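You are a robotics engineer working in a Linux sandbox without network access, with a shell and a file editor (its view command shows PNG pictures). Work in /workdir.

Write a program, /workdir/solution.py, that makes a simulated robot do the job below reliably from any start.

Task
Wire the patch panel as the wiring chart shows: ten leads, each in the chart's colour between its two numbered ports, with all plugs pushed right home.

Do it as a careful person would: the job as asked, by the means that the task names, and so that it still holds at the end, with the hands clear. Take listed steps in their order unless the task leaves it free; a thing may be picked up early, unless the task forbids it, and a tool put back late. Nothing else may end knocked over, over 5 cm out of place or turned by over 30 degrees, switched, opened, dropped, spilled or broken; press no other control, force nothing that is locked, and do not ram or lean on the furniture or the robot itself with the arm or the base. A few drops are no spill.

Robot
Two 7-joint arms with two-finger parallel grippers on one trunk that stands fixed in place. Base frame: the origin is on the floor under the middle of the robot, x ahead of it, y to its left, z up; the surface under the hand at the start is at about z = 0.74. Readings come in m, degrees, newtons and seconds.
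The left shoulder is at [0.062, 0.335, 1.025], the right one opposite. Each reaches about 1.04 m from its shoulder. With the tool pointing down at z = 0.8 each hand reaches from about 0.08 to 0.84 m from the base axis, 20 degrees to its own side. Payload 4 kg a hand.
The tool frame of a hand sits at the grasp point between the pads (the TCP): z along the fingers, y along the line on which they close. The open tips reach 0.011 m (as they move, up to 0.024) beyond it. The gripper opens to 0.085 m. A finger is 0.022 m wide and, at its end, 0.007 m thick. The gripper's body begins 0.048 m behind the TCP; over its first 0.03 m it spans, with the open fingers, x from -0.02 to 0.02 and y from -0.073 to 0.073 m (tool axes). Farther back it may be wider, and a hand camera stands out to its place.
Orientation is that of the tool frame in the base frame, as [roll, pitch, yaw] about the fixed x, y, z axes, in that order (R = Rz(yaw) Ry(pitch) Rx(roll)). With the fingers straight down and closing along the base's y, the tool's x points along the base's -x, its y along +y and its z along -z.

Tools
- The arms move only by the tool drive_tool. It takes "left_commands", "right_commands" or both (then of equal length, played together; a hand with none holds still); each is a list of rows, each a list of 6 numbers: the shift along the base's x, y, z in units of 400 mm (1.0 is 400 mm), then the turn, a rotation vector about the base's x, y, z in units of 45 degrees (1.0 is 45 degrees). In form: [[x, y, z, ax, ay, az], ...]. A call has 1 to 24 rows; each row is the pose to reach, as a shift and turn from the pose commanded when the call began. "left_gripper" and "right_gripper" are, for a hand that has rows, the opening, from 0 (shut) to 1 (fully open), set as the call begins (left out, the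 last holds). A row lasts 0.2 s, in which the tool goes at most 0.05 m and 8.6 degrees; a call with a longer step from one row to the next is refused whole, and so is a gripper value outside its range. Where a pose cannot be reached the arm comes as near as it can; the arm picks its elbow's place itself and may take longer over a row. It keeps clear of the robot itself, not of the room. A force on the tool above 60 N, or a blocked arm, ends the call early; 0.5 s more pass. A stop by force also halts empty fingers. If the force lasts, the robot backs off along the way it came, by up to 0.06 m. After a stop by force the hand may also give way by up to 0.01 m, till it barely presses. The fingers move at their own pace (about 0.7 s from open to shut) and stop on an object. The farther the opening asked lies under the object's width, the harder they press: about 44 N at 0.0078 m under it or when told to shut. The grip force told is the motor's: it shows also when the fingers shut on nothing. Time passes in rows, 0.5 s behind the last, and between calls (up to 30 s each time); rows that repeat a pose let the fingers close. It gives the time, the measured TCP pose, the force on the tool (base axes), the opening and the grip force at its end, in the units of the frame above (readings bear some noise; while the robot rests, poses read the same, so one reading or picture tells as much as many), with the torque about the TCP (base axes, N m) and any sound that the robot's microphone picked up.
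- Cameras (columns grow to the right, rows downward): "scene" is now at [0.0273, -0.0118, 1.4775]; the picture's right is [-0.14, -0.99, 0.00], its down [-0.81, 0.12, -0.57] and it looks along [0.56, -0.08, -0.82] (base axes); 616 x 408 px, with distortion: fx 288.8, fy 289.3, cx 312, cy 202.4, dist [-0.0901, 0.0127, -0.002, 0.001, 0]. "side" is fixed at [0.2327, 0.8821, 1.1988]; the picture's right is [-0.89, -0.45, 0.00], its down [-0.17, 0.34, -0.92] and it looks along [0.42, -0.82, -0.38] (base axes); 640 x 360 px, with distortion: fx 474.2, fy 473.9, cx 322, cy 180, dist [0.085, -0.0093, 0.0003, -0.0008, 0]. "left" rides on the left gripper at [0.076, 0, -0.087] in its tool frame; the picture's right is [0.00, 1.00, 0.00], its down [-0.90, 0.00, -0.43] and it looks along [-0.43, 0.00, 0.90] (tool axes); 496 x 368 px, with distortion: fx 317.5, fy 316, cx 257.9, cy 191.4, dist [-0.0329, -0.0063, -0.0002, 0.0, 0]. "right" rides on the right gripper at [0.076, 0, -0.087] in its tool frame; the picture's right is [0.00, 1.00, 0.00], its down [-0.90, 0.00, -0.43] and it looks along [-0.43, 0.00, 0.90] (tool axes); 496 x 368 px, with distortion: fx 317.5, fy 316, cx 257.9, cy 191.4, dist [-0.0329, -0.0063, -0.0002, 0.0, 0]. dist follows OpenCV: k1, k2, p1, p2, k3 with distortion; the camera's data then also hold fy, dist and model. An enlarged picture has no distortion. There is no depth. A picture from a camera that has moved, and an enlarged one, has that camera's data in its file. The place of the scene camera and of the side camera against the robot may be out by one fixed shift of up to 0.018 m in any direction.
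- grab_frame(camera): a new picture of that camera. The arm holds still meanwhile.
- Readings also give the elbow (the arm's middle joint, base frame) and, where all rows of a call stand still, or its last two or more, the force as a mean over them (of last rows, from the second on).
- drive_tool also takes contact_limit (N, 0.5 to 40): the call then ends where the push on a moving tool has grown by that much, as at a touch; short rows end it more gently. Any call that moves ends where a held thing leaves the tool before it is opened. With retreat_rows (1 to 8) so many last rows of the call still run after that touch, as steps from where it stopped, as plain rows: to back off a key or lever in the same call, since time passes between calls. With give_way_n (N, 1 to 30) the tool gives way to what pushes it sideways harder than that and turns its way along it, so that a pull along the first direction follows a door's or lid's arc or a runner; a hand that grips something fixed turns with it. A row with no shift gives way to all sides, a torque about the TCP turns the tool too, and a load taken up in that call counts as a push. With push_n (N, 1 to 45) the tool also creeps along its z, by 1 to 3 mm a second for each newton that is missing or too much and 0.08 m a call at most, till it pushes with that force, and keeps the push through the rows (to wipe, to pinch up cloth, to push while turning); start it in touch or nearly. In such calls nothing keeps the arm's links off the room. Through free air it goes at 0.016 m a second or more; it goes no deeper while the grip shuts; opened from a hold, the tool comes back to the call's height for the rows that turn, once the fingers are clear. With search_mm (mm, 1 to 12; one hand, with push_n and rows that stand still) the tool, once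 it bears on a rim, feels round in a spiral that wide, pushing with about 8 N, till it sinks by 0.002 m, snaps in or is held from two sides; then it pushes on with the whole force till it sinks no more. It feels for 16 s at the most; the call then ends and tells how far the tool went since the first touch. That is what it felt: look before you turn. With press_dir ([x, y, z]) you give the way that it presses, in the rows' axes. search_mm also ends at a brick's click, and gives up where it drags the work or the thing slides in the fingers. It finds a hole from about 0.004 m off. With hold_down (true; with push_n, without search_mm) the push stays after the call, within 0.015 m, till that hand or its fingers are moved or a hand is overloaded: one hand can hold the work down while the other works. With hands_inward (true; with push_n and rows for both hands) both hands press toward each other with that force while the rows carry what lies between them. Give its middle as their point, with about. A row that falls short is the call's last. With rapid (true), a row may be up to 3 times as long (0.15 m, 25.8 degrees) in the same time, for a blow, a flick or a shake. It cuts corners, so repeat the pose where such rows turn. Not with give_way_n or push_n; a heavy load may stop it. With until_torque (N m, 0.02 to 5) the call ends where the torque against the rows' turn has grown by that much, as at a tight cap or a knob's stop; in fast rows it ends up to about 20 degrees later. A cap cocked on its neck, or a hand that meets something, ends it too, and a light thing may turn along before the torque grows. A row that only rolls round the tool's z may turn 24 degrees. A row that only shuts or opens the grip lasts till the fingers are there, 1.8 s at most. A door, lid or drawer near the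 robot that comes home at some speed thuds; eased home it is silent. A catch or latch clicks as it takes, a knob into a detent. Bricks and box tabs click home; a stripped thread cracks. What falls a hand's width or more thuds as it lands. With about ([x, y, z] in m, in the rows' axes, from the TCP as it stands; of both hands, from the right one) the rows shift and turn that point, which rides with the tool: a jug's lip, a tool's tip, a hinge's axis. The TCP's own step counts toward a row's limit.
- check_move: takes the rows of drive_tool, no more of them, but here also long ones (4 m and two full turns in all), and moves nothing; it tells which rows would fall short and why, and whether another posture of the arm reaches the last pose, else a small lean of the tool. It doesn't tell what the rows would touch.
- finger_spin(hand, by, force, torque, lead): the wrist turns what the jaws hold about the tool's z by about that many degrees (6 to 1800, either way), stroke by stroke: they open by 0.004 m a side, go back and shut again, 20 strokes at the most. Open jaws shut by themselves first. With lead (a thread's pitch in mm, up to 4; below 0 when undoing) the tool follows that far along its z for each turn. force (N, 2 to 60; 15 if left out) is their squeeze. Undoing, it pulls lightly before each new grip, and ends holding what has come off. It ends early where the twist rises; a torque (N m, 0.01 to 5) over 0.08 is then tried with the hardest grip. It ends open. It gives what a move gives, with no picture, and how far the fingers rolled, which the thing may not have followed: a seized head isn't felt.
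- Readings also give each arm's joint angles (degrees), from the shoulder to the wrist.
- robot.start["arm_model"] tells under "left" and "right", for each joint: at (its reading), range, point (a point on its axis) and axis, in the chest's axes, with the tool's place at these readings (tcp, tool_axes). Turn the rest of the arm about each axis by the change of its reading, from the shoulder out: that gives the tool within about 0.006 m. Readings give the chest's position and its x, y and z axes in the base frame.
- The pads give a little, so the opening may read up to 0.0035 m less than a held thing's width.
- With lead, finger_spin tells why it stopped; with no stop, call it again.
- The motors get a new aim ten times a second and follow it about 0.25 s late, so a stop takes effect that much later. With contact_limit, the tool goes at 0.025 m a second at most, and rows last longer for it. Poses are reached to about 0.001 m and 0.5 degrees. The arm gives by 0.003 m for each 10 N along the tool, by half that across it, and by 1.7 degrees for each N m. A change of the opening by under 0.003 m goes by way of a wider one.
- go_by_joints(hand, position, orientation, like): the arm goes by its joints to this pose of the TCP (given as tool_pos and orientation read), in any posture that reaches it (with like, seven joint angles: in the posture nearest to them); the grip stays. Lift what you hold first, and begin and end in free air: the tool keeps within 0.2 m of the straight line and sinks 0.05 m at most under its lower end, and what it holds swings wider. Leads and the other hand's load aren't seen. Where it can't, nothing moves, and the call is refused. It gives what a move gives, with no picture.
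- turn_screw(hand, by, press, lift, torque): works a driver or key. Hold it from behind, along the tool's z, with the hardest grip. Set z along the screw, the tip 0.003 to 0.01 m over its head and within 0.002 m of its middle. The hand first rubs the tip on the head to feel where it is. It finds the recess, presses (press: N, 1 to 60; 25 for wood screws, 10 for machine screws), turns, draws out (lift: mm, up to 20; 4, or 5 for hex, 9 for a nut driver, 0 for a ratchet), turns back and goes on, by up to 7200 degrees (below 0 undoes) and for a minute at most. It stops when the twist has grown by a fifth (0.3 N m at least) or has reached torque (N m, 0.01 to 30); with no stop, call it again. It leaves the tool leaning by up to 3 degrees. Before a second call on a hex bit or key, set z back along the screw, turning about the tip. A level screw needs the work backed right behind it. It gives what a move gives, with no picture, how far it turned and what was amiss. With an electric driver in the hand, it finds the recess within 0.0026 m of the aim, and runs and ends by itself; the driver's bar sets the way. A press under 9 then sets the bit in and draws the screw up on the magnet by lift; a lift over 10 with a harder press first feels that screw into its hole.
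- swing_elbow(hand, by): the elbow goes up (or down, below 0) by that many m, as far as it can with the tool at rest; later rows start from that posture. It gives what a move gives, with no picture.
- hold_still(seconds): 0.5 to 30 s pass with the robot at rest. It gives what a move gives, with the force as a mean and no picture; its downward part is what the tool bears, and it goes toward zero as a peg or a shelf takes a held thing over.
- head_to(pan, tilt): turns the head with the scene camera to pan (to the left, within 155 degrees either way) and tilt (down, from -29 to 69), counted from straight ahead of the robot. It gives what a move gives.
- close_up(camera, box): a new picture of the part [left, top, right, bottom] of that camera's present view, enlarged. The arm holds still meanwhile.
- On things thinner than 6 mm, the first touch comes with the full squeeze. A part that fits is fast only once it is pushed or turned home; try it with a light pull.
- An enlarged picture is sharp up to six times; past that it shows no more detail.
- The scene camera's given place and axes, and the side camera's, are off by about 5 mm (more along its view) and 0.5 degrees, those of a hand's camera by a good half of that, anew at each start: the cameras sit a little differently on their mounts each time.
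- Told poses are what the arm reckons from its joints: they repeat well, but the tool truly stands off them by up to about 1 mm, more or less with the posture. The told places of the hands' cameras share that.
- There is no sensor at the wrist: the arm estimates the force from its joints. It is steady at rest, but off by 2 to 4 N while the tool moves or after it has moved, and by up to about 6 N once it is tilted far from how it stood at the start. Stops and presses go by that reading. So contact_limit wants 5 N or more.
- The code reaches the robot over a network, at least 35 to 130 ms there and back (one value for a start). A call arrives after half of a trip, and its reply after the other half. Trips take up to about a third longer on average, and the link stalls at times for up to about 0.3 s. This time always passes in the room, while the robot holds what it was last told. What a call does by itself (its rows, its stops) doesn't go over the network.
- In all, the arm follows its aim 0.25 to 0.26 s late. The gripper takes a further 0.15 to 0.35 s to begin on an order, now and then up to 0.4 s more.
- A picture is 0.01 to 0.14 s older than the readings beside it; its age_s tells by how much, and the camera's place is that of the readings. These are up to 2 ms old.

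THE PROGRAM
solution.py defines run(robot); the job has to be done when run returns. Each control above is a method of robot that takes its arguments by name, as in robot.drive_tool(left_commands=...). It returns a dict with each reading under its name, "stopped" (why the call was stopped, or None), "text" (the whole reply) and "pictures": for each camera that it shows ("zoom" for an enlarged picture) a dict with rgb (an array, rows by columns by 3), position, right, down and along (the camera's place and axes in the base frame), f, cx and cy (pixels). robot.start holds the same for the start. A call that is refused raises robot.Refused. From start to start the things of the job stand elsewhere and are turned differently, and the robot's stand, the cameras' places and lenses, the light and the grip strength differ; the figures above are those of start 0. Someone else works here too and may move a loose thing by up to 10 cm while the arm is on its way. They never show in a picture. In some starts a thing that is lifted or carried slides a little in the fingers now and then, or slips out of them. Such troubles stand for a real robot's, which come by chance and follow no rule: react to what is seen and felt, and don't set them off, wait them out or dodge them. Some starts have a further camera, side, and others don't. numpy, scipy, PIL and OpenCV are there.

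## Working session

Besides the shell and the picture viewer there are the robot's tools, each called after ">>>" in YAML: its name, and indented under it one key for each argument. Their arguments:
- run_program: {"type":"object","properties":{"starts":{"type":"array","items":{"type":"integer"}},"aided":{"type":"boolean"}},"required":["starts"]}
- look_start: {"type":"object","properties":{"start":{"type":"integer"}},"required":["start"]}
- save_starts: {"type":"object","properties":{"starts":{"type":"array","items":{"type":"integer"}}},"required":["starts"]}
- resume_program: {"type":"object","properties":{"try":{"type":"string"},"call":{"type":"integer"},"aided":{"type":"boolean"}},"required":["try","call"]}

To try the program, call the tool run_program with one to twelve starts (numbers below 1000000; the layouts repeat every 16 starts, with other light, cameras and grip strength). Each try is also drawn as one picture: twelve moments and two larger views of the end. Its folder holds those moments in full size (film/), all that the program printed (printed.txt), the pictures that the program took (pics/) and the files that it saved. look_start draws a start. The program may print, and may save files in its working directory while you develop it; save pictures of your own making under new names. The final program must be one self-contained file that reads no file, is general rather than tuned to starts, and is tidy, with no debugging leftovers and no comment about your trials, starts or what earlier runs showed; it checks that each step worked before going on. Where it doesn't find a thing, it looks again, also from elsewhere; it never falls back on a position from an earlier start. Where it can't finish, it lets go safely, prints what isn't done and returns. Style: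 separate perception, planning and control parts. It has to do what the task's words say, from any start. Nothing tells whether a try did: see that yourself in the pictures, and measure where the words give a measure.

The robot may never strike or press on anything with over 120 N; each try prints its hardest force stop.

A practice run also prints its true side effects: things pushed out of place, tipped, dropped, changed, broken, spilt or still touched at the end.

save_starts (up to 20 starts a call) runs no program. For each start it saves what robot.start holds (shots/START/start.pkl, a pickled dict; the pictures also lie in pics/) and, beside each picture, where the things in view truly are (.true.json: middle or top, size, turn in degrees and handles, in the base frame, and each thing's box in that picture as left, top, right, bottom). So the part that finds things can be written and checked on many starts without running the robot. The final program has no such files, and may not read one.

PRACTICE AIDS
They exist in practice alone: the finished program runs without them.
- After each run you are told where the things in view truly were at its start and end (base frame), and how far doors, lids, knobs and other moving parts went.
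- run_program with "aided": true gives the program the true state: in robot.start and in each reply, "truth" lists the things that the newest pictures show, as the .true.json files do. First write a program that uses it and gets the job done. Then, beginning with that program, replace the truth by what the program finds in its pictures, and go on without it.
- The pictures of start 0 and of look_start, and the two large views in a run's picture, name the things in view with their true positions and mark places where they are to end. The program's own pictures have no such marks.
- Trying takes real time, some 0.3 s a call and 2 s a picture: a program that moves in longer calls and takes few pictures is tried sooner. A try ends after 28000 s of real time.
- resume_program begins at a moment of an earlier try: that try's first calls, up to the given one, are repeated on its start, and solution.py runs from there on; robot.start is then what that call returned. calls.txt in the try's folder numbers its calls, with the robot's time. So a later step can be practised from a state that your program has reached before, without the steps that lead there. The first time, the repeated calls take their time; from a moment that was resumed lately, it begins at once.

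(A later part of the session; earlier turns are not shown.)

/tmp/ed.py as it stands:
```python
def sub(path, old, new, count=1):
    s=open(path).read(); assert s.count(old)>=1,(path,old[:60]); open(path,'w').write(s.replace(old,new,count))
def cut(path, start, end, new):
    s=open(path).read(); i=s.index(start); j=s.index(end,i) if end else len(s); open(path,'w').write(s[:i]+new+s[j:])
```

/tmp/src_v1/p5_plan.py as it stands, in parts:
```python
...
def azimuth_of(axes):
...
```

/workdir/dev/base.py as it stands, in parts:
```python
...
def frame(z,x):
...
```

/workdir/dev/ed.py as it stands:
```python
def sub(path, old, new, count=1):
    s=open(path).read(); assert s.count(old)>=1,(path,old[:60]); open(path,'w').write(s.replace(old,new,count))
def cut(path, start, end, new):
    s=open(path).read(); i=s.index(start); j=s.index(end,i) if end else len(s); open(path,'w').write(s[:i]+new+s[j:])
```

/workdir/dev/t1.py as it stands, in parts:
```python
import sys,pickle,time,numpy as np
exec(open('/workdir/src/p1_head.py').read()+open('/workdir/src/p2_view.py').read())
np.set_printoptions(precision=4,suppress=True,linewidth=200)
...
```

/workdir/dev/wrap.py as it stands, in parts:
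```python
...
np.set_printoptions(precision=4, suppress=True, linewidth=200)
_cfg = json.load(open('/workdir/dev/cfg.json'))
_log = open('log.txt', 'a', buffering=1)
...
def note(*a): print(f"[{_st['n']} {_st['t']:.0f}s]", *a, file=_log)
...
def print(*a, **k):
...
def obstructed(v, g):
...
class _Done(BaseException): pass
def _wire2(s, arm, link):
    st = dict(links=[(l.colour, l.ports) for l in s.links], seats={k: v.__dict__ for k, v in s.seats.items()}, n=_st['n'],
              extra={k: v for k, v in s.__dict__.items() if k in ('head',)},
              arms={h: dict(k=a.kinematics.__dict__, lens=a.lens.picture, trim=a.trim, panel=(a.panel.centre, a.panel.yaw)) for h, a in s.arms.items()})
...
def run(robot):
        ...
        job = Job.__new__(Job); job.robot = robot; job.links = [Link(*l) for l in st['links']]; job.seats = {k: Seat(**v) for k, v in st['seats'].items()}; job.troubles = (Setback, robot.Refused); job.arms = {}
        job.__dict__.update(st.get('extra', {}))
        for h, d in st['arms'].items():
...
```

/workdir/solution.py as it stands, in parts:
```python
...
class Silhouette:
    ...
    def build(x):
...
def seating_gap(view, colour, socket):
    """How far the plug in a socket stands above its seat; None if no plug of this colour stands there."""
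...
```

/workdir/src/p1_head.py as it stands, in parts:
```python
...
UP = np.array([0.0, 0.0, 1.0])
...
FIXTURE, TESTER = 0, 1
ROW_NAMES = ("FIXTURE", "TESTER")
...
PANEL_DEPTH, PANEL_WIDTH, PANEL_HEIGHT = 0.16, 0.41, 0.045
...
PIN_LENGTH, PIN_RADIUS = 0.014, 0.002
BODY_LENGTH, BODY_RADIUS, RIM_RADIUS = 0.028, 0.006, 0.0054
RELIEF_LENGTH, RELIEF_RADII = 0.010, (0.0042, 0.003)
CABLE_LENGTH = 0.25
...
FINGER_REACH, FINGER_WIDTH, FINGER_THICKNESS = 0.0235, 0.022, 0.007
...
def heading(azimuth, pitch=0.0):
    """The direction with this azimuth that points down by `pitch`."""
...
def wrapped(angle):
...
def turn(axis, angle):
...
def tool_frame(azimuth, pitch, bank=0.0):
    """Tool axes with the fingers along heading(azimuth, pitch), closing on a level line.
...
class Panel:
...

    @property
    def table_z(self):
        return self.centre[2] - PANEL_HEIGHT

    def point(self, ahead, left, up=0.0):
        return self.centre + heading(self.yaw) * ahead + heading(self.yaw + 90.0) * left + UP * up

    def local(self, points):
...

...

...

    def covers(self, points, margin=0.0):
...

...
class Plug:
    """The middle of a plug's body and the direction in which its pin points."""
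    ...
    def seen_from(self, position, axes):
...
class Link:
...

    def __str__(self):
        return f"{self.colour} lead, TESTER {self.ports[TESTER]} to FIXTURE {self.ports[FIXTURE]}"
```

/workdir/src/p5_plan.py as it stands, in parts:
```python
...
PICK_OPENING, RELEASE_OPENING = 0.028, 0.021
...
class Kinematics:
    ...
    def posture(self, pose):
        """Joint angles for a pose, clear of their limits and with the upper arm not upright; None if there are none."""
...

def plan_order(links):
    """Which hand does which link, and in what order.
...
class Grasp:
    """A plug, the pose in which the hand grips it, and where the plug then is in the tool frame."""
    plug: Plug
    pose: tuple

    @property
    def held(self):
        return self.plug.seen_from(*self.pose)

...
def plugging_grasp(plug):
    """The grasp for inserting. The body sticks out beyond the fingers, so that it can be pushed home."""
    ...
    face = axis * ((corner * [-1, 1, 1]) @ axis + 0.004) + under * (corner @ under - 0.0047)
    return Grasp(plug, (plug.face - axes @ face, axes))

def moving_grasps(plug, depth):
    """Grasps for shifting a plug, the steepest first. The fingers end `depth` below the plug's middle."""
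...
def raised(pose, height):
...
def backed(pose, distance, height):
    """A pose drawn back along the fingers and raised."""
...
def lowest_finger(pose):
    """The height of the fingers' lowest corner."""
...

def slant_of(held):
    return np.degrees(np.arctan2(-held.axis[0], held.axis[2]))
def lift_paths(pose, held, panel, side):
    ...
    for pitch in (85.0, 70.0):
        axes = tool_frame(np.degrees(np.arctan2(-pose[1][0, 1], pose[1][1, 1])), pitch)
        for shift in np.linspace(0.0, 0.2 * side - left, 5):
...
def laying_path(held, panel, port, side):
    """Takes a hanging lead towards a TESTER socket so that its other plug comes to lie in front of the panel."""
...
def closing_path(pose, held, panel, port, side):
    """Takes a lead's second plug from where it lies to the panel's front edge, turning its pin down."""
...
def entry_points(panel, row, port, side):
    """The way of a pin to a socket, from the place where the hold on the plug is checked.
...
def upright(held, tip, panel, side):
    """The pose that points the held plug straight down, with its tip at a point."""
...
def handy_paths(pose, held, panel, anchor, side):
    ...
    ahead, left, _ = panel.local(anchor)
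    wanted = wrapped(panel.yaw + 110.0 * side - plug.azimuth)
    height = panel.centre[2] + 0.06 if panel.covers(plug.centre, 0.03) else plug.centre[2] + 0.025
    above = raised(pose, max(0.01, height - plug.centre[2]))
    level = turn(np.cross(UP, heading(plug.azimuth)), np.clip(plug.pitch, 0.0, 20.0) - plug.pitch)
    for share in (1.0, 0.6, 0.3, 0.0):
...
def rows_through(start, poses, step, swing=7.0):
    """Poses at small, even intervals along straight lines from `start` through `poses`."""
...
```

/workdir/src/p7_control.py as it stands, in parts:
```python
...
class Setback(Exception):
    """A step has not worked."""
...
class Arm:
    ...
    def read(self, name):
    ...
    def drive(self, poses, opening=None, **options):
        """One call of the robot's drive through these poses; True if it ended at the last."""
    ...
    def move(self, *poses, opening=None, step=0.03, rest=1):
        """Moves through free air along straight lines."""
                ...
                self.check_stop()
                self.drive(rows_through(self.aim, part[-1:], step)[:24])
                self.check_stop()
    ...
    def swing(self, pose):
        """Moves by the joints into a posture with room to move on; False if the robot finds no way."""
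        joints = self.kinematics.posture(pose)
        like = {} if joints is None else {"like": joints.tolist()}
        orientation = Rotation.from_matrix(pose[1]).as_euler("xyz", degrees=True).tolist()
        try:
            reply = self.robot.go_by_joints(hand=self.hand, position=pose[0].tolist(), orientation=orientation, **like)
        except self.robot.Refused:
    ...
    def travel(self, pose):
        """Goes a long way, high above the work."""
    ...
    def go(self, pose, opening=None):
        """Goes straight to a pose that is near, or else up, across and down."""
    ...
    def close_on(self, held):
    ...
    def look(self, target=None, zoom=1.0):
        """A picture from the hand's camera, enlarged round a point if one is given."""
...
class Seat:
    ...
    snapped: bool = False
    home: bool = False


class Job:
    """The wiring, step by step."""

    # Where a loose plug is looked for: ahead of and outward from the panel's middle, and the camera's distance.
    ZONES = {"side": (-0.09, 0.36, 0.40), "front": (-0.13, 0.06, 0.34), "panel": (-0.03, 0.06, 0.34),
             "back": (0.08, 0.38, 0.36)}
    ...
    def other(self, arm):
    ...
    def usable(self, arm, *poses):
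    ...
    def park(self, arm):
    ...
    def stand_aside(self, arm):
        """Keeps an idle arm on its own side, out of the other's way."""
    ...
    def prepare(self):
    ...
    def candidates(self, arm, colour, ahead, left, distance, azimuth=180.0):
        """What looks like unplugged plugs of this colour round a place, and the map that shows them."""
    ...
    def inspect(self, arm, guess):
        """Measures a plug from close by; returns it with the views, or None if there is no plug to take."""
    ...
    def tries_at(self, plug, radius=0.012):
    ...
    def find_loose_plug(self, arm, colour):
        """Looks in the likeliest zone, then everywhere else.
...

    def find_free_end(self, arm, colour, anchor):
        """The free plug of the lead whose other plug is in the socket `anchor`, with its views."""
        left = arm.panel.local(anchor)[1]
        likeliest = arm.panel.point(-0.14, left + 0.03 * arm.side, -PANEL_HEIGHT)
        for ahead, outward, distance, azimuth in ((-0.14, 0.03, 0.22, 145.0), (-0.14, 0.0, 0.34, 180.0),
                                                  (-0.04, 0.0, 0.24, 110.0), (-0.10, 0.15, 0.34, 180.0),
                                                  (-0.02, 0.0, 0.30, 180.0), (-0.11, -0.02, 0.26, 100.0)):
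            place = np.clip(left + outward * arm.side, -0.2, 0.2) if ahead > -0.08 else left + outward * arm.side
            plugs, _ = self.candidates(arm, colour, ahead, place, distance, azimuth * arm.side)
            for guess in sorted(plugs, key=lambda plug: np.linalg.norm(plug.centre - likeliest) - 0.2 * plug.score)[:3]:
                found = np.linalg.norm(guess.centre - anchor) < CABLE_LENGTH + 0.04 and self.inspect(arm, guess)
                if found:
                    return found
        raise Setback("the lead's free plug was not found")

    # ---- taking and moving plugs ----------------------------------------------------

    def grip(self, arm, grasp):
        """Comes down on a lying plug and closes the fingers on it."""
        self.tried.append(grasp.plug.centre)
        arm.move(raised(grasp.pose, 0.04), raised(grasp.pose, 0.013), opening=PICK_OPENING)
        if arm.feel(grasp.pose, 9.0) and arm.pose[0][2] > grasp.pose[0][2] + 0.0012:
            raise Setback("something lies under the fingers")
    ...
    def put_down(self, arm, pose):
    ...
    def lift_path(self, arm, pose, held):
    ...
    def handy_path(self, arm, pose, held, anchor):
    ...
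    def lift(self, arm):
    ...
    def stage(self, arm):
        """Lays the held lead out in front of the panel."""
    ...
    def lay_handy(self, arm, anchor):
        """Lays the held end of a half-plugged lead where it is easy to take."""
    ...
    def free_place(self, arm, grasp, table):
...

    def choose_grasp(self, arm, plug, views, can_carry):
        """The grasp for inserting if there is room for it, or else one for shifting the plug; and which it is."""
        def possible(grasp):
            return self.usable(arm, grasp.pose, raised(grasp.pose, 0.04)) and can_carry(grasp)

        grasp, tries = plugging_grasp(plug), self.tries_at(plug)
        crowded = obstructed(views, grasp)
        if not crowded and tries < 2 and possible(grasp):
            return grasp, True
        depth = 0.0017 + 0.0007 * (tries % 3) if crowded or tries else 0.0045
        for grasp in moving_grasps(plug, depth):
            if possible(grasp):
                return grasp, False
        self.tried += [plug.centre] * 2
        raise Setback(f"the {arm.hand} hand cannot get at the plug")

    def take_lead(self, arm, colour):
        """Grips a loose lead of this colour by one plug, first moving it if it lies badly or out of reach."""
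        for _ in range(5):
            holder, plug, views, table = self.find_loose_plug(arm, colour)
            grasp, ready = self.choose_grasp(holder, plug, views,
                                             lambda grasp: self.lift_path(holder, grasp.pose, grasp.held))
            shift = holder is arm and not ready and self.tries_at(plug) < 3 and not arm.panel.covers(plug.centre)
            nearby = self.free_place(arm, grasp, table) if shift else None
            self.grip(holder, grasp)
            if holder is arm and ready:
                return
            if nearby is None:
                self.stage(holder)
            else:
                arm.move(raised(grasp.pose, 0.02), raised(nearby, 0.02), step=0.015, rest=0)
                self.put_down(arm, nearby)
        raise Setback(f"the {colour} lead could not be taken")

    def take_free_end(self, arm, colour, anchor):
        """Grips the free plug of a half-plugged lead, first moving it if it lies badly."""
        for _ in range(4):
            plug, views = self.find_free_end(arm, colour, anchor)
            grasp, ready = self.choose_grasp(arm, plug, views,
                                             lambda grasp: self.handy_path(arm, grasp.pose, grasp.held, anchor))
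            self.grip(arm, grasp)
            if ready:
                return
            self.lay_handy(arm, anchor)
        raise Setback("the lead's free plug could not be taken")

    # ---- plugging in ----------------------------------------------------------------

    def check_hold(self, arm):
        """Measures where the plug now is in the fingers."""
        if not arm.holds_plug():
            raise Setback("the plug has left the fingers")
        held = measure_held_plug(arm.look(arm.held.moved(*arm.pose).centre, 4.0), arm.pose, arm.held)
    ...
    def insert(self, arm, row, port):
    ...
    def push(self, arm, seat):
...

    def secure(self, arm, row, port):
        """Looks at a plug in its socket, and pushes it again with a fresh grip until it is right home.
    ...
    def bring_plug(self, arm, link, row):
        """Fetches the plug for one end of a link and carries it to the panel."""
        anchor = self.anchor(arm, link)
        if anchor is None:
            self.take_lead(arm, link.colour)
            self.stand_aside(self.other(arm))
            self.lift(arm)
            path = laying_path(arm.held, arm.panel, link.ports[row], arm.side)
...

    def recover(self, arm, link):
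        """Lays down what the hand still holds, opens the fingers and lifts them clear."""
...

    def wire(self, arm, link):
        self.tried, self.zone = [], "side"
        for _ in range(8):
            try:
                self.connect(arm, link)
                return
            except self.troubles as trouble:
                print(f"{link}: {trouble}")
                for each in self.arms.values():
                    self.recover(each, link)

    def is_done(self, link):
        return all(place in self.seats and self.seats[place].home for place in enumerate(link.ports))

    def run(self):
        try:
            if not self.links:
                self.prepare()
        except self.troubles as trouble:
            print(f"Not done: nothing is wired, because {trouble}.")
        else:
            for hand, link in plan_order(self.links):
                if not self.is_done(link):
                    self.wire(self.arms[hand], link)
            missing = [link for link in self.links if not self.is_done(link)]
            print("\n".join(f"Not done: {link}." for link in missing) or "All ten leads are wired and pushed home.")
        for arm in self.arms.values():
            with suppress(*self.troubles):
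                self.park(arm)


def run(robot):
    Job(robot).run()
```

```bash
cd /workdir; cp -r src /tmp/src_v2; cat > /tmp/e.py <<'E'
exec(open('/workdir/dev/ed.py').read())
C='/workdir/src/p7_control.py'; P='/workdir/src/p5_plan.py'; H='/workdir/src/p1_head.py'

sub(H,'''    def __str__(self):
        return f"{self.colour} lead''','''    @property
    def places(self):
        """Its two sockets, by row and port."""
        return list(enumerate(self.ports))

    def __str__(self):
        return f"{self.colour} lead''')

sub(P,'''def plan_order(links):''','''def fingers_fit(pose, panel, filled=()):
    """Whether the open fingers can come down to a pose past the panel's edge and the inserted plugs."""
    outer = PICK_OPENING / 2 + FINGER_THICKNESS
    points = pose[0] + np.array([[x * FINGER_WIDTH, side * (outer + bulge), FINGER_REACH - back]
                                 for x in (-0.5, 0.0, 0.5) for side in (-1, 1)
                                 for back, bulge in ((0.0, 0.0), (0.01, 0.0), (0.02, 0.006), (0.035, 0.009))]) @ pose[1].T
    heights = points[:, 2] - panel.centre[2]
    low = points[heights < BODY_LENGTH + RELIEF_LENGTH]
    gaps = [np.linalg.norm((low - panel.socket(*place))[:, :2], axis=1) for place in filled]
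    return not (panel.covers(points[heights < 0.0], 0.004).any() or np.any(np.less(gaps, BODY_RADIUS + 0.004)))


def plan_order(links):''')

sub(C,'''        joints = self.kinematics.posture(pose)
        if (joints is None or np.abs(joints - self.read("joint angles")).max() > 35.0
                or np.linalg.norm((pose[0] - self.aim[0])[:2]) > 0.11):
            height''','''        joints = self.kinematics.posture(pose)
        alike = joints is not None and np.abs(joints - self.read("joint angles")).max() < 35.0
        parallel = np.abs(pose[1] - self.aim[1]).max() < 0.15
        if np.linalg.norm((pose[0] - self.aim[0])[:2]) > 0.11 or not (alike or parallel):
            height''')

cut(C,'''    def find_free_end(''','''    # ---- taking and moving plugs''','''    def find_free_end(self, arm, colour, anchor):
        """The free plug of the lead whose other plug is in the socket `anchor`, with its views.

        None unless it lies on the table."""
        left = arm.panel.local(anchor)[1]
        likeliest = arm.panel.point(-0.14, left + 0.03 * arm.side, -PANEL_HEIGHT)
        for ahead, outward, distance, azimuth in ((-0.14, 0.03, 0.22, 145.0), (-0.14, 0.0, 0.34, 180.0),
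                                                  (-0.11, 0.15, 0.34, 180.0)):
            plugs, _ = self.candidates(arm, colour, ahead, left + outward * arm.side, distance, azimuth * arm.side)
            for guess in sorted(plugs, key=lambda plug: np.linalg.norm(plug.centre - likeliest) - 0.2 * plug.score)[:3]:
                found = np.linalg.norm(guess.centre - anchor) < CABLE_LENGTH + 0.04 and self.inspect(arm, guess)
                if found:
                    return found
        return None

''')

sub(C,'''        arm.move(raised(grasp.pose, 0.04), raised(grasp.pose, 0.013), opening=PICK_OPENING)
''','''        by_panel = arm.panel.covers(grasp.plug.centre, 0.045)
        arm.move(raised(grasp.pose, 0.05), raised(grasp.pose, 0.05 if by_panel else 0.013), opening=PICK_OPENING)
''')

cut(C,'''    def choose_grasp(''','''    def take_lead(''','''    def choose_grasp(self, arm, plug, views, can_carry):
        """The grasp for inserting if there is room for it, or else one for shifting the plug; None if neither."""
        def possible(grasp):
            return (self.usable(arm, grasp.pose, raised(grasp.pose, 0.05))
                    and fingers_fit(grasp.pose, arm.panel, self.seats) and can_carry(grasp))

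        grasp, tries = plugging_grasp(plug), self.tries_at(plug)
        crowded = obstructed(views, grasp)
        if not crowded and tries < 2 and possible(grasp):
            return grasp
        depth = 0.0017 + 0.0007 * (tries % 3) if crowded or tries else 0.0045
        return next(filter(possible, moving_grasps(plug, depth)), None)

''')
cut(C,'''    def take_lead(''','''    # ---- plugging in''','''    def take_lead(self, arm, colour):
        """Grips a loose lead of this colour by one plug, first moving it if it lies badly or out of reach."""
        for _ in range(6):
            holder, plug, views, table = self.find_loose_plug(arm, colour)
            grasp = self.choose_grasp(holder, plug, views, lambda grasp: self.lift_path(holder, grasp.pose, grasp.held))
            if grasp is None:
                self.tried += [plug.centre] * 2
                continue
            if holder is arm and grasp.inserts:
                self.grip(arm, grasp)
                return
            shift = holder is arm and self.tries_at(plug) < 3 and not arm.panel.covers(plug.centre)
            nearby = self.free_place(arm, grasp, table) if shift else None
            self.grip(holder, grasp)
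            if nearby is None:
                self.stage(holder)
            else:
                arm.move(raised(grasp.pose, 0.02), raised(nearby, 0.02), step=0.015, rest=0)
                self.put_down(arm, nearby)
        raise Setback(f"the {colour} lead could not be taken")

    def take_free_end(self, arm, colour, anchor):
        """Grips the free plug of a half-plugged lead, first moving it if it lies badly; False if it cannot."""
        for _ in range(3):
            found = self.find_free_end(arm, colour, anchor)
            grasp = found and self.tries_at(found[0], 0.02) < 3 and self.choose_grasp(
                arm, *found, lambda grasp: self.handy_path(arm, grasp.pose, grasp.held, anchor))
            if not grasp:
                break
            self.grip(arm, grasp)
            if grasp.inserts:
                return True
            self.lay_handy(arm, anchor)
        return False

''')

cut(C,'''    def secure(self''','''    def recover(self''','''    def measure_gap(self, arm, row, port):
        """How far the plug in a socket stands above its seat."""
        seat, socket = self.seats[row, port], arm.panel.socket(row, port)
        for distance, height in ((0.05, 0.015), (0.06, 0.04)):
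            arm.go(backed(seat.pose, distance, height), RELEASE_OPENING)
            gap = seating_gap(arm.look(socket + UP * 0.015, 3.0), seat.colour, socket)
            if gap is not None:
                return max(gap, 0.0)
        del self.seats[row, port]
        raise Setback(f"the plug did not stay in {ROW_NAMES[row]} {port}")

    def regrip(self, arm, row, port, gap):
        """Grips a plug that stands in its socket."""
        seat, socket = self.seats[row, port], arm.panel.socket(row, port)
        pose = raised(seat.pose, socket[2] + gap + 0.005 - lowest_finger(seat.pose))
        arm.move(backed(pose, 0.03, 0.003), pose, step=0.015)
        arm.close_on(Plug(seat.colour, socket + UP * (gap + BODY_LENGTH / 2), -UP).seen_from(*arm.pose))
        arm.snapped = False

    def unplug(self, arm, row, port, gap):
        """Draws a plug out of its socket and takes it back the way it came."""
        self.regrip(arm, row, port, gap)
        del self.seats[row, port]
        arm.move(raised(arm.aim, PIN_LENGTH + 0.006 - gap), step=0.004)
        arm.move(*(upright(arm.held, point, arm.panel, arm.side)
                   for point in reversed(entry_points(arm.panel, row, port, arm.side))), step=0.015, rest=0)

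    def secure(self, arm, row, port):
        """Looks at a plug in its socket, and pushes it again with a fresh grip until it is right home.

        One that still stands proud may have a cable under it; it is drawn out and put in anew."""
        while True:
            seat = self.seats[row, port]
            gap = self.measure_gap(arm, row, port)
            seat.home = seat.is_home(gap)
            if seat.home:
                return
            if seat.pushes > 2:
                self.unplug(arm, row, port, gap)
                raise Setback(f"the plug would not go home in {ROW_NAMES[row]} {port}")
            self.regrip(arm, row, port, gap)
            self.push(arm, seat)

    # ---- whole links ----------------------------------------------------------------

    def filled(self, link):
        return [place for place in link.places if place in self.seats]

    def is_done(self, link):
        return all(place in self.seats and self.seats[place].home for place in link.places)

    def plug_first_end(self, arm, link):
        """Lays the held lead over the panel's front edge and plugs it into the TESTER row."""
        path = laying_path(arm.held, arm.panel, link.ports[TESTER], arm.side)
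        arm.move(*path[:3], rest=3)
        arm.move(*path[3:], step=0.02, rest=0)
        self.insert(arm, TESTER, link.ports[TESTER])

    def start_link(self, arm, link):
        self.take_lead(arm, link.colour)
        self.stand_aside(self.other(arm))
        self.lift(arm)
        arm.travel(laying_path(arm.held, arm.panel, link.ports[TESTER], arm.side)[0])
        self.plug_first_end(arm, link)

    def finish_link(self, arm, link, first):
        """Plugs in a lead's free end. If that lies where it cannot be taken, the lead is laid anew."""
        self.stand_aside(self.other(arm))
        if self.take_free_end(arm, link.colour, arm.panel.socket(*first)):
            row, port = next(place for place in link.places if place != first)
            self.seats[first].home = False
            arm.move(*closing_path(arm.aim, arm.held, arm.panel, port, arm.side), step=0.02, rest=0)
            self.insert(arm, row, port)
        else:
            print(f"{link}: the free plug cannot be taken where it lies, so the lead is laid anew")
            self.unplug(arm, *first, self.measure_gap(arm, *first))
            self.tried, self.zone = [], "front"
            arm.move(*laying_path(arm.held, arm.panel, link.ports[TESTER], arm.side)[::-1], step=0.02, rest=4)
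            self.plug_first_end(arm, link)

    def advance(self, arm, link):
        """Plugs in one more end of a link, and makes sure that what is plugged in is home."""
        filled = self.filled(link)
        if not filled:
            self.start_link(arm, link)
        elif len(filled) == 1:
            self.finish_link(arm, link, filled[0])
        for place in self.filled(link):
            if not self.seats[place].home:
                self.secure(arm, *place)
        arm.move(backed(arm.aim, 0.04, 0.045), rest=0)

''')
sub(C,'''        anchor = self.anchor(arm, link)
        with suppress(*self.troubles):
            if loaded():
                self.stage(arm) if anchor is None else self.lay_handy(arm, anchor)
''','''        filled = self.filled(link)
        with suppress(*self.troubles):
            if loaded():
                self.lay_handy(arm, arm.panel.socket(*filled[0])) if filled else self.stage(arm)
''')
cut(C,'''    def wire(self''','''def run(robot):''','''    def wire(self, arm, link):
        self.tried, self.zone = [], "side"
        for _ in range(12):
            try:
                self.advance(arm, link)
            except self.troubles as trouble:
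                print(f"{link}: {trouble}")
                for each in self.arms.values():
                    self.recover(each, link)
            if self.is_done(link):
                return

    def run(self):
        try:
            self.prepare()
        except self.troubles as trouble:
            print(f"Not done: nothing is wired, because {trouble}.")
        else:
            for hand, link in plan_order(self.links):
                self.wire(self.arms[hand], link)
            missing = [link for link in self.links if not self.is_done(link)]
            print("\\n".join(f"Not done: {link}." for link in missing) or "All ten leads are wired and pushed home.")
        for arm in self.arms.values():
            with suppress(*self.troubles):
                self.park(arm)


''')
sub(C,'''    home: bool = False
''','''    home: bool = False

    def is_home(self, gap):
        """Judges a measured gap. A black plug is measured less exactly, so it must have snapped and had two pushes."""
        if self.snapped and self.pushes > 1:
            return gap < (0.003 if self.colour == "black" else 0.0011)
        return self.colour != "black" and gap < 0.0007
''')
sub(P,'''    """A plug, the pose in which the hand grips it, and where the plug then is in the tool frame."""
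    plug: Plug
    pose: tuple

    @property
    def held(self):
''','''    """A plug, the pose in which the hand grips it, and whether it can be inserted from that grip."""
    plug: Plug
    pose: tuple
    inserts: bool = False

    @property
    def held(self):
        """The plug in the tool frame."""
''')
sub(P,"return Grasp(plug, (plug.face - axes @ face, axes))","return Grasp(plug, (plug.face - axes @ face, axes), inserts=True)")

W='/workdir/dev/wrap.py'
sub(W,"_cfg = json.load(open('/workdir/dev/cfg.json'))","_cfg = json.loads('''@CFG@''')")
sub(W,"def _wire2(s, arm, link):\n","def _wire2(s, arm, link):\n    if s.is_done(link): return\n")
sub(W,"        job.__dict__.update(st.get('extra', {}))","        job.__dict__.update(st.get('extra', {})); job.prepare = lambda: None")
E
python3 /tmp/e.py
cat > dev/build.sh <<'E'
#!/bin/bash
# build.sh '<json cfg>'  -> dev build ; build.sh final -> clean build
cd /workdir
if [ "$1" = final ]; then cat src/p[1-8]_*.py | grep -v '^ *note(' > solution.py
else cat src/p[1-8]_*.py > solution.py; python3 -c "import sys;print(open('dev/wrap.py').read().replace('@CFG@',sys.argv[1]))" "$1" >> solution.py; fi
python3 -m py_compile solution.py && wc -l solution.py
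E
dev/build.sh '{"links":1,"resume":"/workdir/runs/013_start28/ck_0082.pkl"}'; python3 -m pyflakes solution.py 2>/dev/null | head
```

```text
1612 solution.py
```

```bash
cd /workdir; cat > /tmp/e.py <<'E'
exec(open('/workdir/dev/ed.py').read())
C='/workdir/src/p7_control.py'; P='/workdir/src/p5_plan.py'; H='/workdir/src/p1_head.py'
sub(C,'''    def filled(self, link):
        return [place for place in link.places if place in self.seats]
''','''    def filled(self, link):
        """The link's sockets that hold a plug, the latest first."""
        return [place for place in reversed(self.seats) if place in link.places]
''')
sub(C,'''            self.tried, self.zone = [], "front"
            arm.move(*laying''','''            arm.move(*laying''')
sub(C,'''        path = laying_path(arm.held, arm.panel, link.ports[TESTER], arm.side)
        arm.move(*path[:3], rest=3)''','''        self.tried, self.zone = [], "front"
        path = laying_path(arm.held, arm.panel, link.ports[TESTER], arm.side)
        arm.move(*path[:3], rest=3)''')
sub(P,'''def slant_of(held):''','''def azimuth_of(axes):
    """The azimuth of tool axes made by tool_frame."""
    return np.degrees(np.arctan2(-axes[0, 1], axes[1, 1]))


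def slant_of(held):''')
sub(P,"tool_frame(np.degrees(np.arctan2(-pose[1][0, 1], pose[1][1, 1])), pitch)","tool_frame(azimuth_of(pose[1]), pitch)")
sub(P,'''    wanted = wrapped(panel.yaw + 110.0 * side - plug.azimuth)
''','''    azimuth = azimuth_of(pose[1]) + (0.0 if held.axis[0] < 0 else 180.0)
    pitch = np.degrees(np.arctan2(-plug.axis[2], plug.axis @ heading(azimuth)))
    wanted = wrapped(panel.yaw + 110.0 * side - azimuth)
''')
sub(P,"level = turn(np.cross(UP, heading(plug.azimuth)), np.clip(plug.pitch, 0.0, 20.0) - plug.pitch)","level = turn(heading(azimuth + 90.0), np.clip(pitch, 0.0, 20.0) - pitch)")
E
python3 /tmp/e.py; dev/build.sh '{"links":1,"resume":"/workdir/runs/013_start28/ck_0082.pkl"}'
```

```text
1620 solution.py
```

>>> resume_program:
  try: "013_start28"
  call: 82

```text
start 28: the program ran to its end; ended at 248 s after 56 calls; force stops 0; side effects: none; picture: runs/014_start28/film.png
truly, at the start (base frame, m): red patch lead middle [0.513, -0.075, 0.743]; red plug middle [0.659, -0.065, 0.746], turned -89.0 degrees; red plug middle [0.367, -0.068, 0.746], turned -89.0 degrees; blue patch lead middle [0.497, 0.526, 0.743]; blue plug middle [0.644, 0.525, 0.746], turned -87.0 degrees; blue plug middle [0.352, 0.51, 0.746], turned -87.0 degrees; yellow patch lead middle [0.563, -0.256, 0.743]; yellow plug middle [0.709, -0.259, 0.746], turned -94.0 degrees; yellow plug middle [0.418, -0.236, 0.746], turned -95.0 degrees; black patch lead middle [0.509, 0.404, 0.743]; black plug middle [0.654, 0.423, 0.746], turned -79.0 degrees; black plug middle [0.367, 0.368, 0.746], turned -79.0 degrees; green patch lead middle [0.538, -0.165, 0.743]; green plug middle [0.684, -0.167, 0.746], turned -94.0 degrees; green plug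 middle [0.393, -0.146, 0.746], turned -94.0 degrees; red patch lead middle [0.609, 0.639, 0.743]
truly, at the end (base frame, m): red patch lead middle [0.529, 0.175, 0.865]; red plug middle [0.483, 0.164, 0.797], turned -143.0 degrees; red plug middle [0.573, 0.132, 0.797], turned -18.0 degrees; blue patch lead middle [0.497, 0.526, 0.743]; blue plug middle [0.644, 0.525, 0.746], turned -87.0 degrees; blue plug middle [0.352, 0.51, 0.746], turned -87.0 degrees; yellow patch lead middle [0.563, -0.256, 0.743]; yellow plug middle [0.709, -0.259, 0.746], turned -94.0 degrees; yellow plug middle [0.418, -0.236, 0.746], turned -95.0 degrees; black patch lead middle [0.509, 0.404, 0.743]; black plug middle [0.654, 0.423, 0.746], turned -79.0 degrees; black plug middle [0.367, 0.368, 0.746], turned -79.0 degrees; green patch lead middle [0.538, -0.165, 0.743]; green plug middle [0.684, -0.167, 0.746], turned -94.0 degrees; green plug middle [0.393, -0.146, 0.746], turned -94.0 degrees; red patch lead middle [0.609, 0.639, 0.743]
end 248.0 calls 138 filled 4
```

```bash
cd /workdir; cut -c1-160 runs/014_start28/log.txt | sed -n 18,80p
```

```text
[97 193s]   . drive r [0.3653, 0.014, 1.009] F [-1.8, 1.2, 1.0] w 0.0119 q [-37, 44, -84, 130, 14, 2, 65]  
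[98 195s]   . drive r [0.485, 0.0317, 0.8784] F [-2.6, 0.8, 1.7] w 0.0116 q [-26, 70, -66, 114, 22, 1, 70]  
[99 197s]   . drive r [0.5243, 0.0373, 0.8463] F [-1.9, 0.2, -0.4] w 0.0116 q [-24, 74, -64, 108, 17, 1, 64]  
[100 197s] measure_held_plug red score 2.97 dtip ax -0.1 n -2.2 y 0.1 rot -3.0  cpu 0.1
[101 199s]   . drive r [0.5699, 0.1122, 0.8297] F [-3.0, 0.2, -1.0] w 0.0116 q [-14, 80, -65, 95, 18, 3, 65]  
[102 200s]   . drive r [0.5696, 0.1118, 0.8185] F [-3.6, 0.6, 4.4] w 0.0116 q [-14, 82, -64, 95, 19, 2, 65] {'contact_limit': 9.0} 
[102 200s] entered 1 8 [ 0.3  0.1 -4.7]
[103 202s]   . drive r [0.5697, 0.1121, 0.8081] F [-5.3, -3.0, 19.0] w 0.0116 q [-14, 84, -65, 95, 20, 2, 67] {'push_n': 26.0} {'heard': 'snap'}
[104 203s]   . drive r [0.5696, 0.112, 0.8079] F [-2.2, 0.0, 2.0] w 0.0208 q [-14, 84, -65, 95, 21, 2, 67] {'right_gripper': 0.24705882352941178} 
[105 204s]   . drive r [0.5611, 0.0678, 0.8338] F [-1.4, 0.0, 1.1] w 0.0208 q [-20, 80, -66, 100, 20, 4, 66] {'right_gripper': 0.24705882352941178} 
[106 205s]   . drive r [0.5621, 0.0675, 0.8444] F [-1.6, 0.8, 2.8] w 0.0208 q [-21, 80, -67, 100, 20, 4, 66]  
[107 205s] seating_gap red -0.3  cpu 0.1
[108 206s]   . drive r [0.555, 0.032, 0.9079] F [-1.9, 1.9, 1.2] w 0.0208 q [-27, 73, -71, 104, 18, 9, 63]  
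[109 213s]   . go_by r [0.3501, 0.0765, 0.9102] F [-0.3, 0.7, -0.8] w 0.0208 q [32, 33, -37, 97, 31, 50, -48]  
[110 214s]   . drive r [0.3493, 0.0762, 0.8605] F [-0.1, 1.2, 0.0] w 0.0281 q [35, 36, -33, 101, 35, 43, -52] {'right_gripper': 0.32941176470588235} 
[111 214s] plugs red [([0.379, 0.088], -180, 1.25)]
[112 216s]   . drive r [0.3469, 0.0584, 0.8438] F [-1.3, 0.2, -1.6] w 0.0281 q [36, 40, -28, 95, 22, 51, -72]  
[113 216s] plugs red [([0.379, 0.089], -170, 1.25)]
[114 218s]   . drive r [0.3466, 0.1181, 0.8437] F [-0.9, -0.1, -1.3] w 0.0281 q [42, 45, -26, 84, 22, 56, -74]  
[115 218s] plugs red [([0.379, 0.088], -180, 1.25)]
[115 218s] measure_lying_plug red [0.381  0.0878 0.7503] az -175 pitch 21 low -0.7 score 0.88  cpu 1.2
[115 218s] obstructed False
[116 220s]   . drive r [0.3838, 0.0882, 0.7871] F [1.1, -0.2, -0.7] w 0.0281 q [32, 54, -30, 79, 20, 59, -59] {'right_gripper': 0.32941176470588235} 
[117 222s]   . drive r [0.3839, 0.0881, 0.7735] F [0.3, 0.8, -0.7] w 0.0275 q [33, 56, -30, 79, 21, 57, -59] {'contact_limit': 9.0} 
[118 223s]   . drive r [0.3838, 0.0881, 0.7736] F [0.5, 0.8, -0.5] w 0.0119 q [33, 56, -30, 79, 21, 57, -59] {'right_gripper': 0.0} 
[119 227s]   . drive r [0.4156, 0.1295, 0.8533] F [-0.8, -0.3, -0.2] w 0.0119 q [20, 42, -25, 116, 54, -16, -14]  
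[120 228s]   . drive r [0.4248, 0.129, 0.8494] F [-1.3, 0.1, 0.6] w 0.0119 q [18, 49, -18, 121, 50, -42, 0]  
[121 228s] measure_held_plug red score 2.66 dtip ax -0.7 n -0.6 y -0.2 rot -1.4  cpu 0.1
[122 230s]   . drive r [0.4802, 0.1435, 0.8297] F [-1.6, 0.0, 0.8] w 0.0119 q [15, 55, -20, 110, 60, -38, -6]  
[123 232s]   . drive r [0.4792, 0.1434, 0.8186] F [-3.3, -0.4, 5.3] w 0.0119 q [15, 57, -20, 110, 58, -40, -4] {'contact_limit': 9.0} 
[123 232s] entered 0 7 [-0.4 -0.1 -4.6]
[124 233s]   . drive r [0.4799, 0.1468, 0.811] F [-4.5, -0.7, 19.0] w 0.0119 q [15, 59, -20, 109, 57, -42, -1] {'push_n': 26.0} 
[125 235s]   . drive r [0.4796, 0.1463, 0.8109] F [-3.5, 1.2, 0.5] w 0.0208 q [15, 59, -20, 110, 57, -42, -1] {'right_gripper': 0.24705882352941178} 
[126 236s]   . drive r [0.472, 0.0998, 0.8357] F [-2.2, 0.2, 1.3] w 0.0208 q [10, 53, -20, 115, 62, -41, -4] {'right_gripper': 0.24705882352941178} 
[127 237s]   . drive r [0.4716, 0.1028, 0.8484] F [-2.9, -0.2, 0.0] w 0.0208 q [9, 53, -21, 116, 62, -42, -4]  
[128 237s] seating_gap red 5.8  cpu 0.0
[129 239s]   . drive r [0.4795, 0.1465, 0.8162] F [-0.6, 0.4, 1.0] w 0.0208 q [15, 59, -21, 110, 57, -41, -1]  
[130 240s]   . drive r [0.4794, 0.1465, 0.8164] F [-0.9, 0.5, 1.5] w 0.0119 q [15, 59, -21, 110, 57, -41, -1] {'right_gripper': 0.0} 
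[131 241s]   . drive r [0.4794, 0.1462, 0.8105] F [-6.1, -8.6, 23.8] w 0.0116 q [14, 60, -20, 110, 57, -43, 1] {'push_n': 29.0} {'heard': 'snap'}
[132 243s]   . drive r [0.4794, 0.1462, 0.8105] F [-1.1, -1.3, 1.2] w 0.0208 q [14, 60, -20, 110, 57, -44, 1] {'right_gripper': 0.24705882352941178} 
[133 244s]   . drive r [0.4714, 0.1027, 0.8316] F [-3.0, 1.5, 0.2] w 0.0208 q [9, 56, -20, 116, 60, -44, 0] {'right_gripper': 0.24705882352941178} 
[134 245s]   . drive r [0.4709, 0.1011, 0.8471] F [-1.8, 1.0, 0.6] w 0.0208 q [8, 54, -22, 116, 62, -44, -1]  
[135 245s] seating_gap red 0.0  cpu 0.0
[136 247s]   . drive r [0.5616, 0.0669, 0.845] F [-2.4, 0.0, 1.2] w 0.0208 q [2, 57, -20, 101, 84, -42, -22] {'right_gripper': 0.24705882352941178} 
[137 247s] seating_gap red -0.3  cpu 0.1
[138 248s]   . drive r [0.5552, 0.0317, 0.9075] F [-1.6, 1.1, 0.0] w 0.0208 q [-2, 48, -20, 104, 92, -44, -32]  
[138 248s] === WIRE right black lead, TESTER 9 to FIXTURE 8 checkpoint 138
```

```bash
cd /workdir; cat > solution.py <<'E'
def run(robot):
    def show(n,r):
        print(n, r['right_tool_pos'], r['right_wrist_force'], r['right_width'], r['stopped']); print('   ', [l for l in r['text'].split('\n') if not l.startswith(('left_','right_','chest','head','time'))])
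    show('start',robot.start)
    show('hold',robot.hold_still(seconds=0.5))
    show('release',robot.drive_tool(right_commands=[[0]*6],right_gripper=0.247))
    show('zero',robot.drive_tool(right_commands=[[0]*6]*2))
    show('up5',robot.drive_tool(right_commands=[[0,0,0.005/0.4,0,0,0]]*2))
    show('up5',robot.drive_tool(right_commands=[[0,0,0.005/0.4,0,0,0]]*2))
    show('back',robot.drive_tool(right_commands=[[0,-0.02/0.4,0.02/0.4,0,0,0]]*2))
E
sed -n 122,127p runs/014_start28/calls.txt
```

```text
122 230.2 s drive_tool
123 231.6 s drive_tool
124 232.9 s drive_tool
125 234.9 s drive_tool
126 236.1 s drive_tool
127 236.9 s drive_tool
```

>>> resume_program:
  try: "014_start28"
  call: 124

```text
start 28: the program ran to its end; ended at 240 s after 6 calls; force stops 0; side effects: none; picture: runs/015_start28/film.png
truly, at the start (base frame, m): red patch lead middle [0.513, -0.075, 0.743]; red plug middle [0.659, -0.065, 0.746], turned -89.0 degrees; red plug middle [0.367, -0.068, 0.746], turned -89.0 degrees; blue patch lead middle [0.497, 0.526, 0.743]; blue plug middle [0.644, 0.525, 0.746], turned -87.0 degrees; blue plug middle [0.352, 0.51, 0.746], turned -87.0 degrees; yellow patch lead middle [0.563, -0.256, 0.743]; yellow plug middle [0.709, -0.259, 0.746], turned -94.0 degrees; yellow plug middle [0.418, -0.236, 0.746], turned -95.0 degrees; black patch lead middle [0.509, 0.404, 0.743]; black plug middle [0.654, 0.423, 0.746], turned -79.0 degrees; black plug middle [0.367, 0.368, 0.746], turned -79.0 degrees; green patch lead middle [0.538, -0.165, 0.743]; green plug middle [0.684, -0.167, 0.746], turned -94.0 degrees; green plug middle [0.393, -0.146, 0.746], turned -94.0 degrees; red patch lead middle [0.609, 0.639, 0.743]
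truly, at the end (base frame, m): red patch lead middle [0.529, 0.176, 0.868]; red plug middle [0.482, 0.164, 0.804], turned -130.0 degrees; red plug middle [0.573, 0.132, 0.797], turned -18.0 degrees; blue patch lead middle [0.497, 0.526, 0.743]; blue plug middle [0.644, 0.525, 0.746], turned -87.0 degrees; blue plug middle [0.352, 0.51, 0.746], turned -87.0 degrees; yellow patch lead middle [0.563, -0.256, 0.743]; yellow plug middle [0.709, -0.259, 0.746], turned -94.0 degrees; yellow plug middle [0.418, -0.236, 0.746], turned -95.0 degrees; black patch lead middle [0.509, 0.404, 0.743]; black plug middle [0.654, 0.423, 0.746], turned -79.0 degrees; black plug middle [0.367, 0.368, 0.746], turned -79.0 degrees; green patch lead middle [0.538, -0.165, 0.743]; green plug middle [0.684, -0.167, 0.746], turned -94.0 degrees; green plug middle [0.393, -0.146, 0.746], turned -94.0 degrees; red patch lead middle [0.609, 0.639, 0.743]
start [0.4798, 0.1462, 0.8103] [-3.7, 0.1, 16.3] 0.0119 None
    ["right joints allow a turn about the tool's z of: [350.0, -280.0]"]
hold [0.4797, 0.1463, 0.8102] [-3.7, 0.3, 16.1] 0.0119 None
    []
release [0.4795, 0.1458, 0.8104] [-2.7, 0.5, 0.8] 0.0208 None
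    ["right joints allow a turn about the tool's z of: [350.0, -270.0]"]
zero [0.4795, 0.1458, 0.8103] [-2.6, 0.5, 0.9] 0.0208 None
    ["right joints allow a turn about the tool's z of: [350.0, -270.0]"]
up5 [0.4799, 0.1438, 0.806] [-3.7, 0.0, 5.2] 0.0208 None
    ["right joints allow a turn about the tool's z of: [350.0, -280.0]"]
up5 [0.4799, 0.1436, 0.8089] [-2.8, 1.2, 1.5] 0.0208 None
    ["right joints allow a turn about the tool's z of: [350.0, -270.0]"]
back [0.4798, 0.1233, 0.8295] [-2.6, 1.8, 0.6] 0.0208 None
    ["right joints allow a turn about the tool's z of: [350.0, -250.0]"]
```

```bash
cd /workdir; python3 - <<'E'
exec(open('/workdir/dev/ed.py').read())
C='/workdir/src/p7_control.py'
sub(C,"self.drive(rows_through(self.aim, part[-1:], step)[:24])","self.drive(rows_through(self.aim, part[-1:], step)[:23] + part[-1:])")
E
grep -n "\[:23\]" -B8 -A5 src/p7_control.py; dev/build.sh '{}'
```

```text
61-
62-    def move(self, *poses, opening=None, step=0.03, rest=1):
63-        """Moves through free air along straight lines."""
64-        rows = rows_through(self.aim, list(poses), step) + [poses[-1]] * rest
65-        for first in range(0, len(rows), 24):
66-            part = rows[first:first + 24]
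67-            if not self.drive(part, opening):
68-                self.check_stop()
69:                self.drive(rows_through(self.aim, part[-1:], step)[:23] + part[-1:])
70-                self.check_stop()
71-            if np.linalg.norm(self.pose[0] - part[-1][0]) > 0.012:
72-                raise Setback(f"the {self.hand} arm fell short of its aim")
73-
74-    def swing(self, pose):
1620 solution.py
```

```bash
cd /workdir; sed -i 's/self.drive(rows_through(self.aim, part\[-1:\], step)\[:23\] + part\[-1:\])/self.drive(rows_through(self.aim, part[-1:], step) + part[-1:])/' src/p7_control.py; dev/build.sh '{}'
```

```text
1620 solution.py
```

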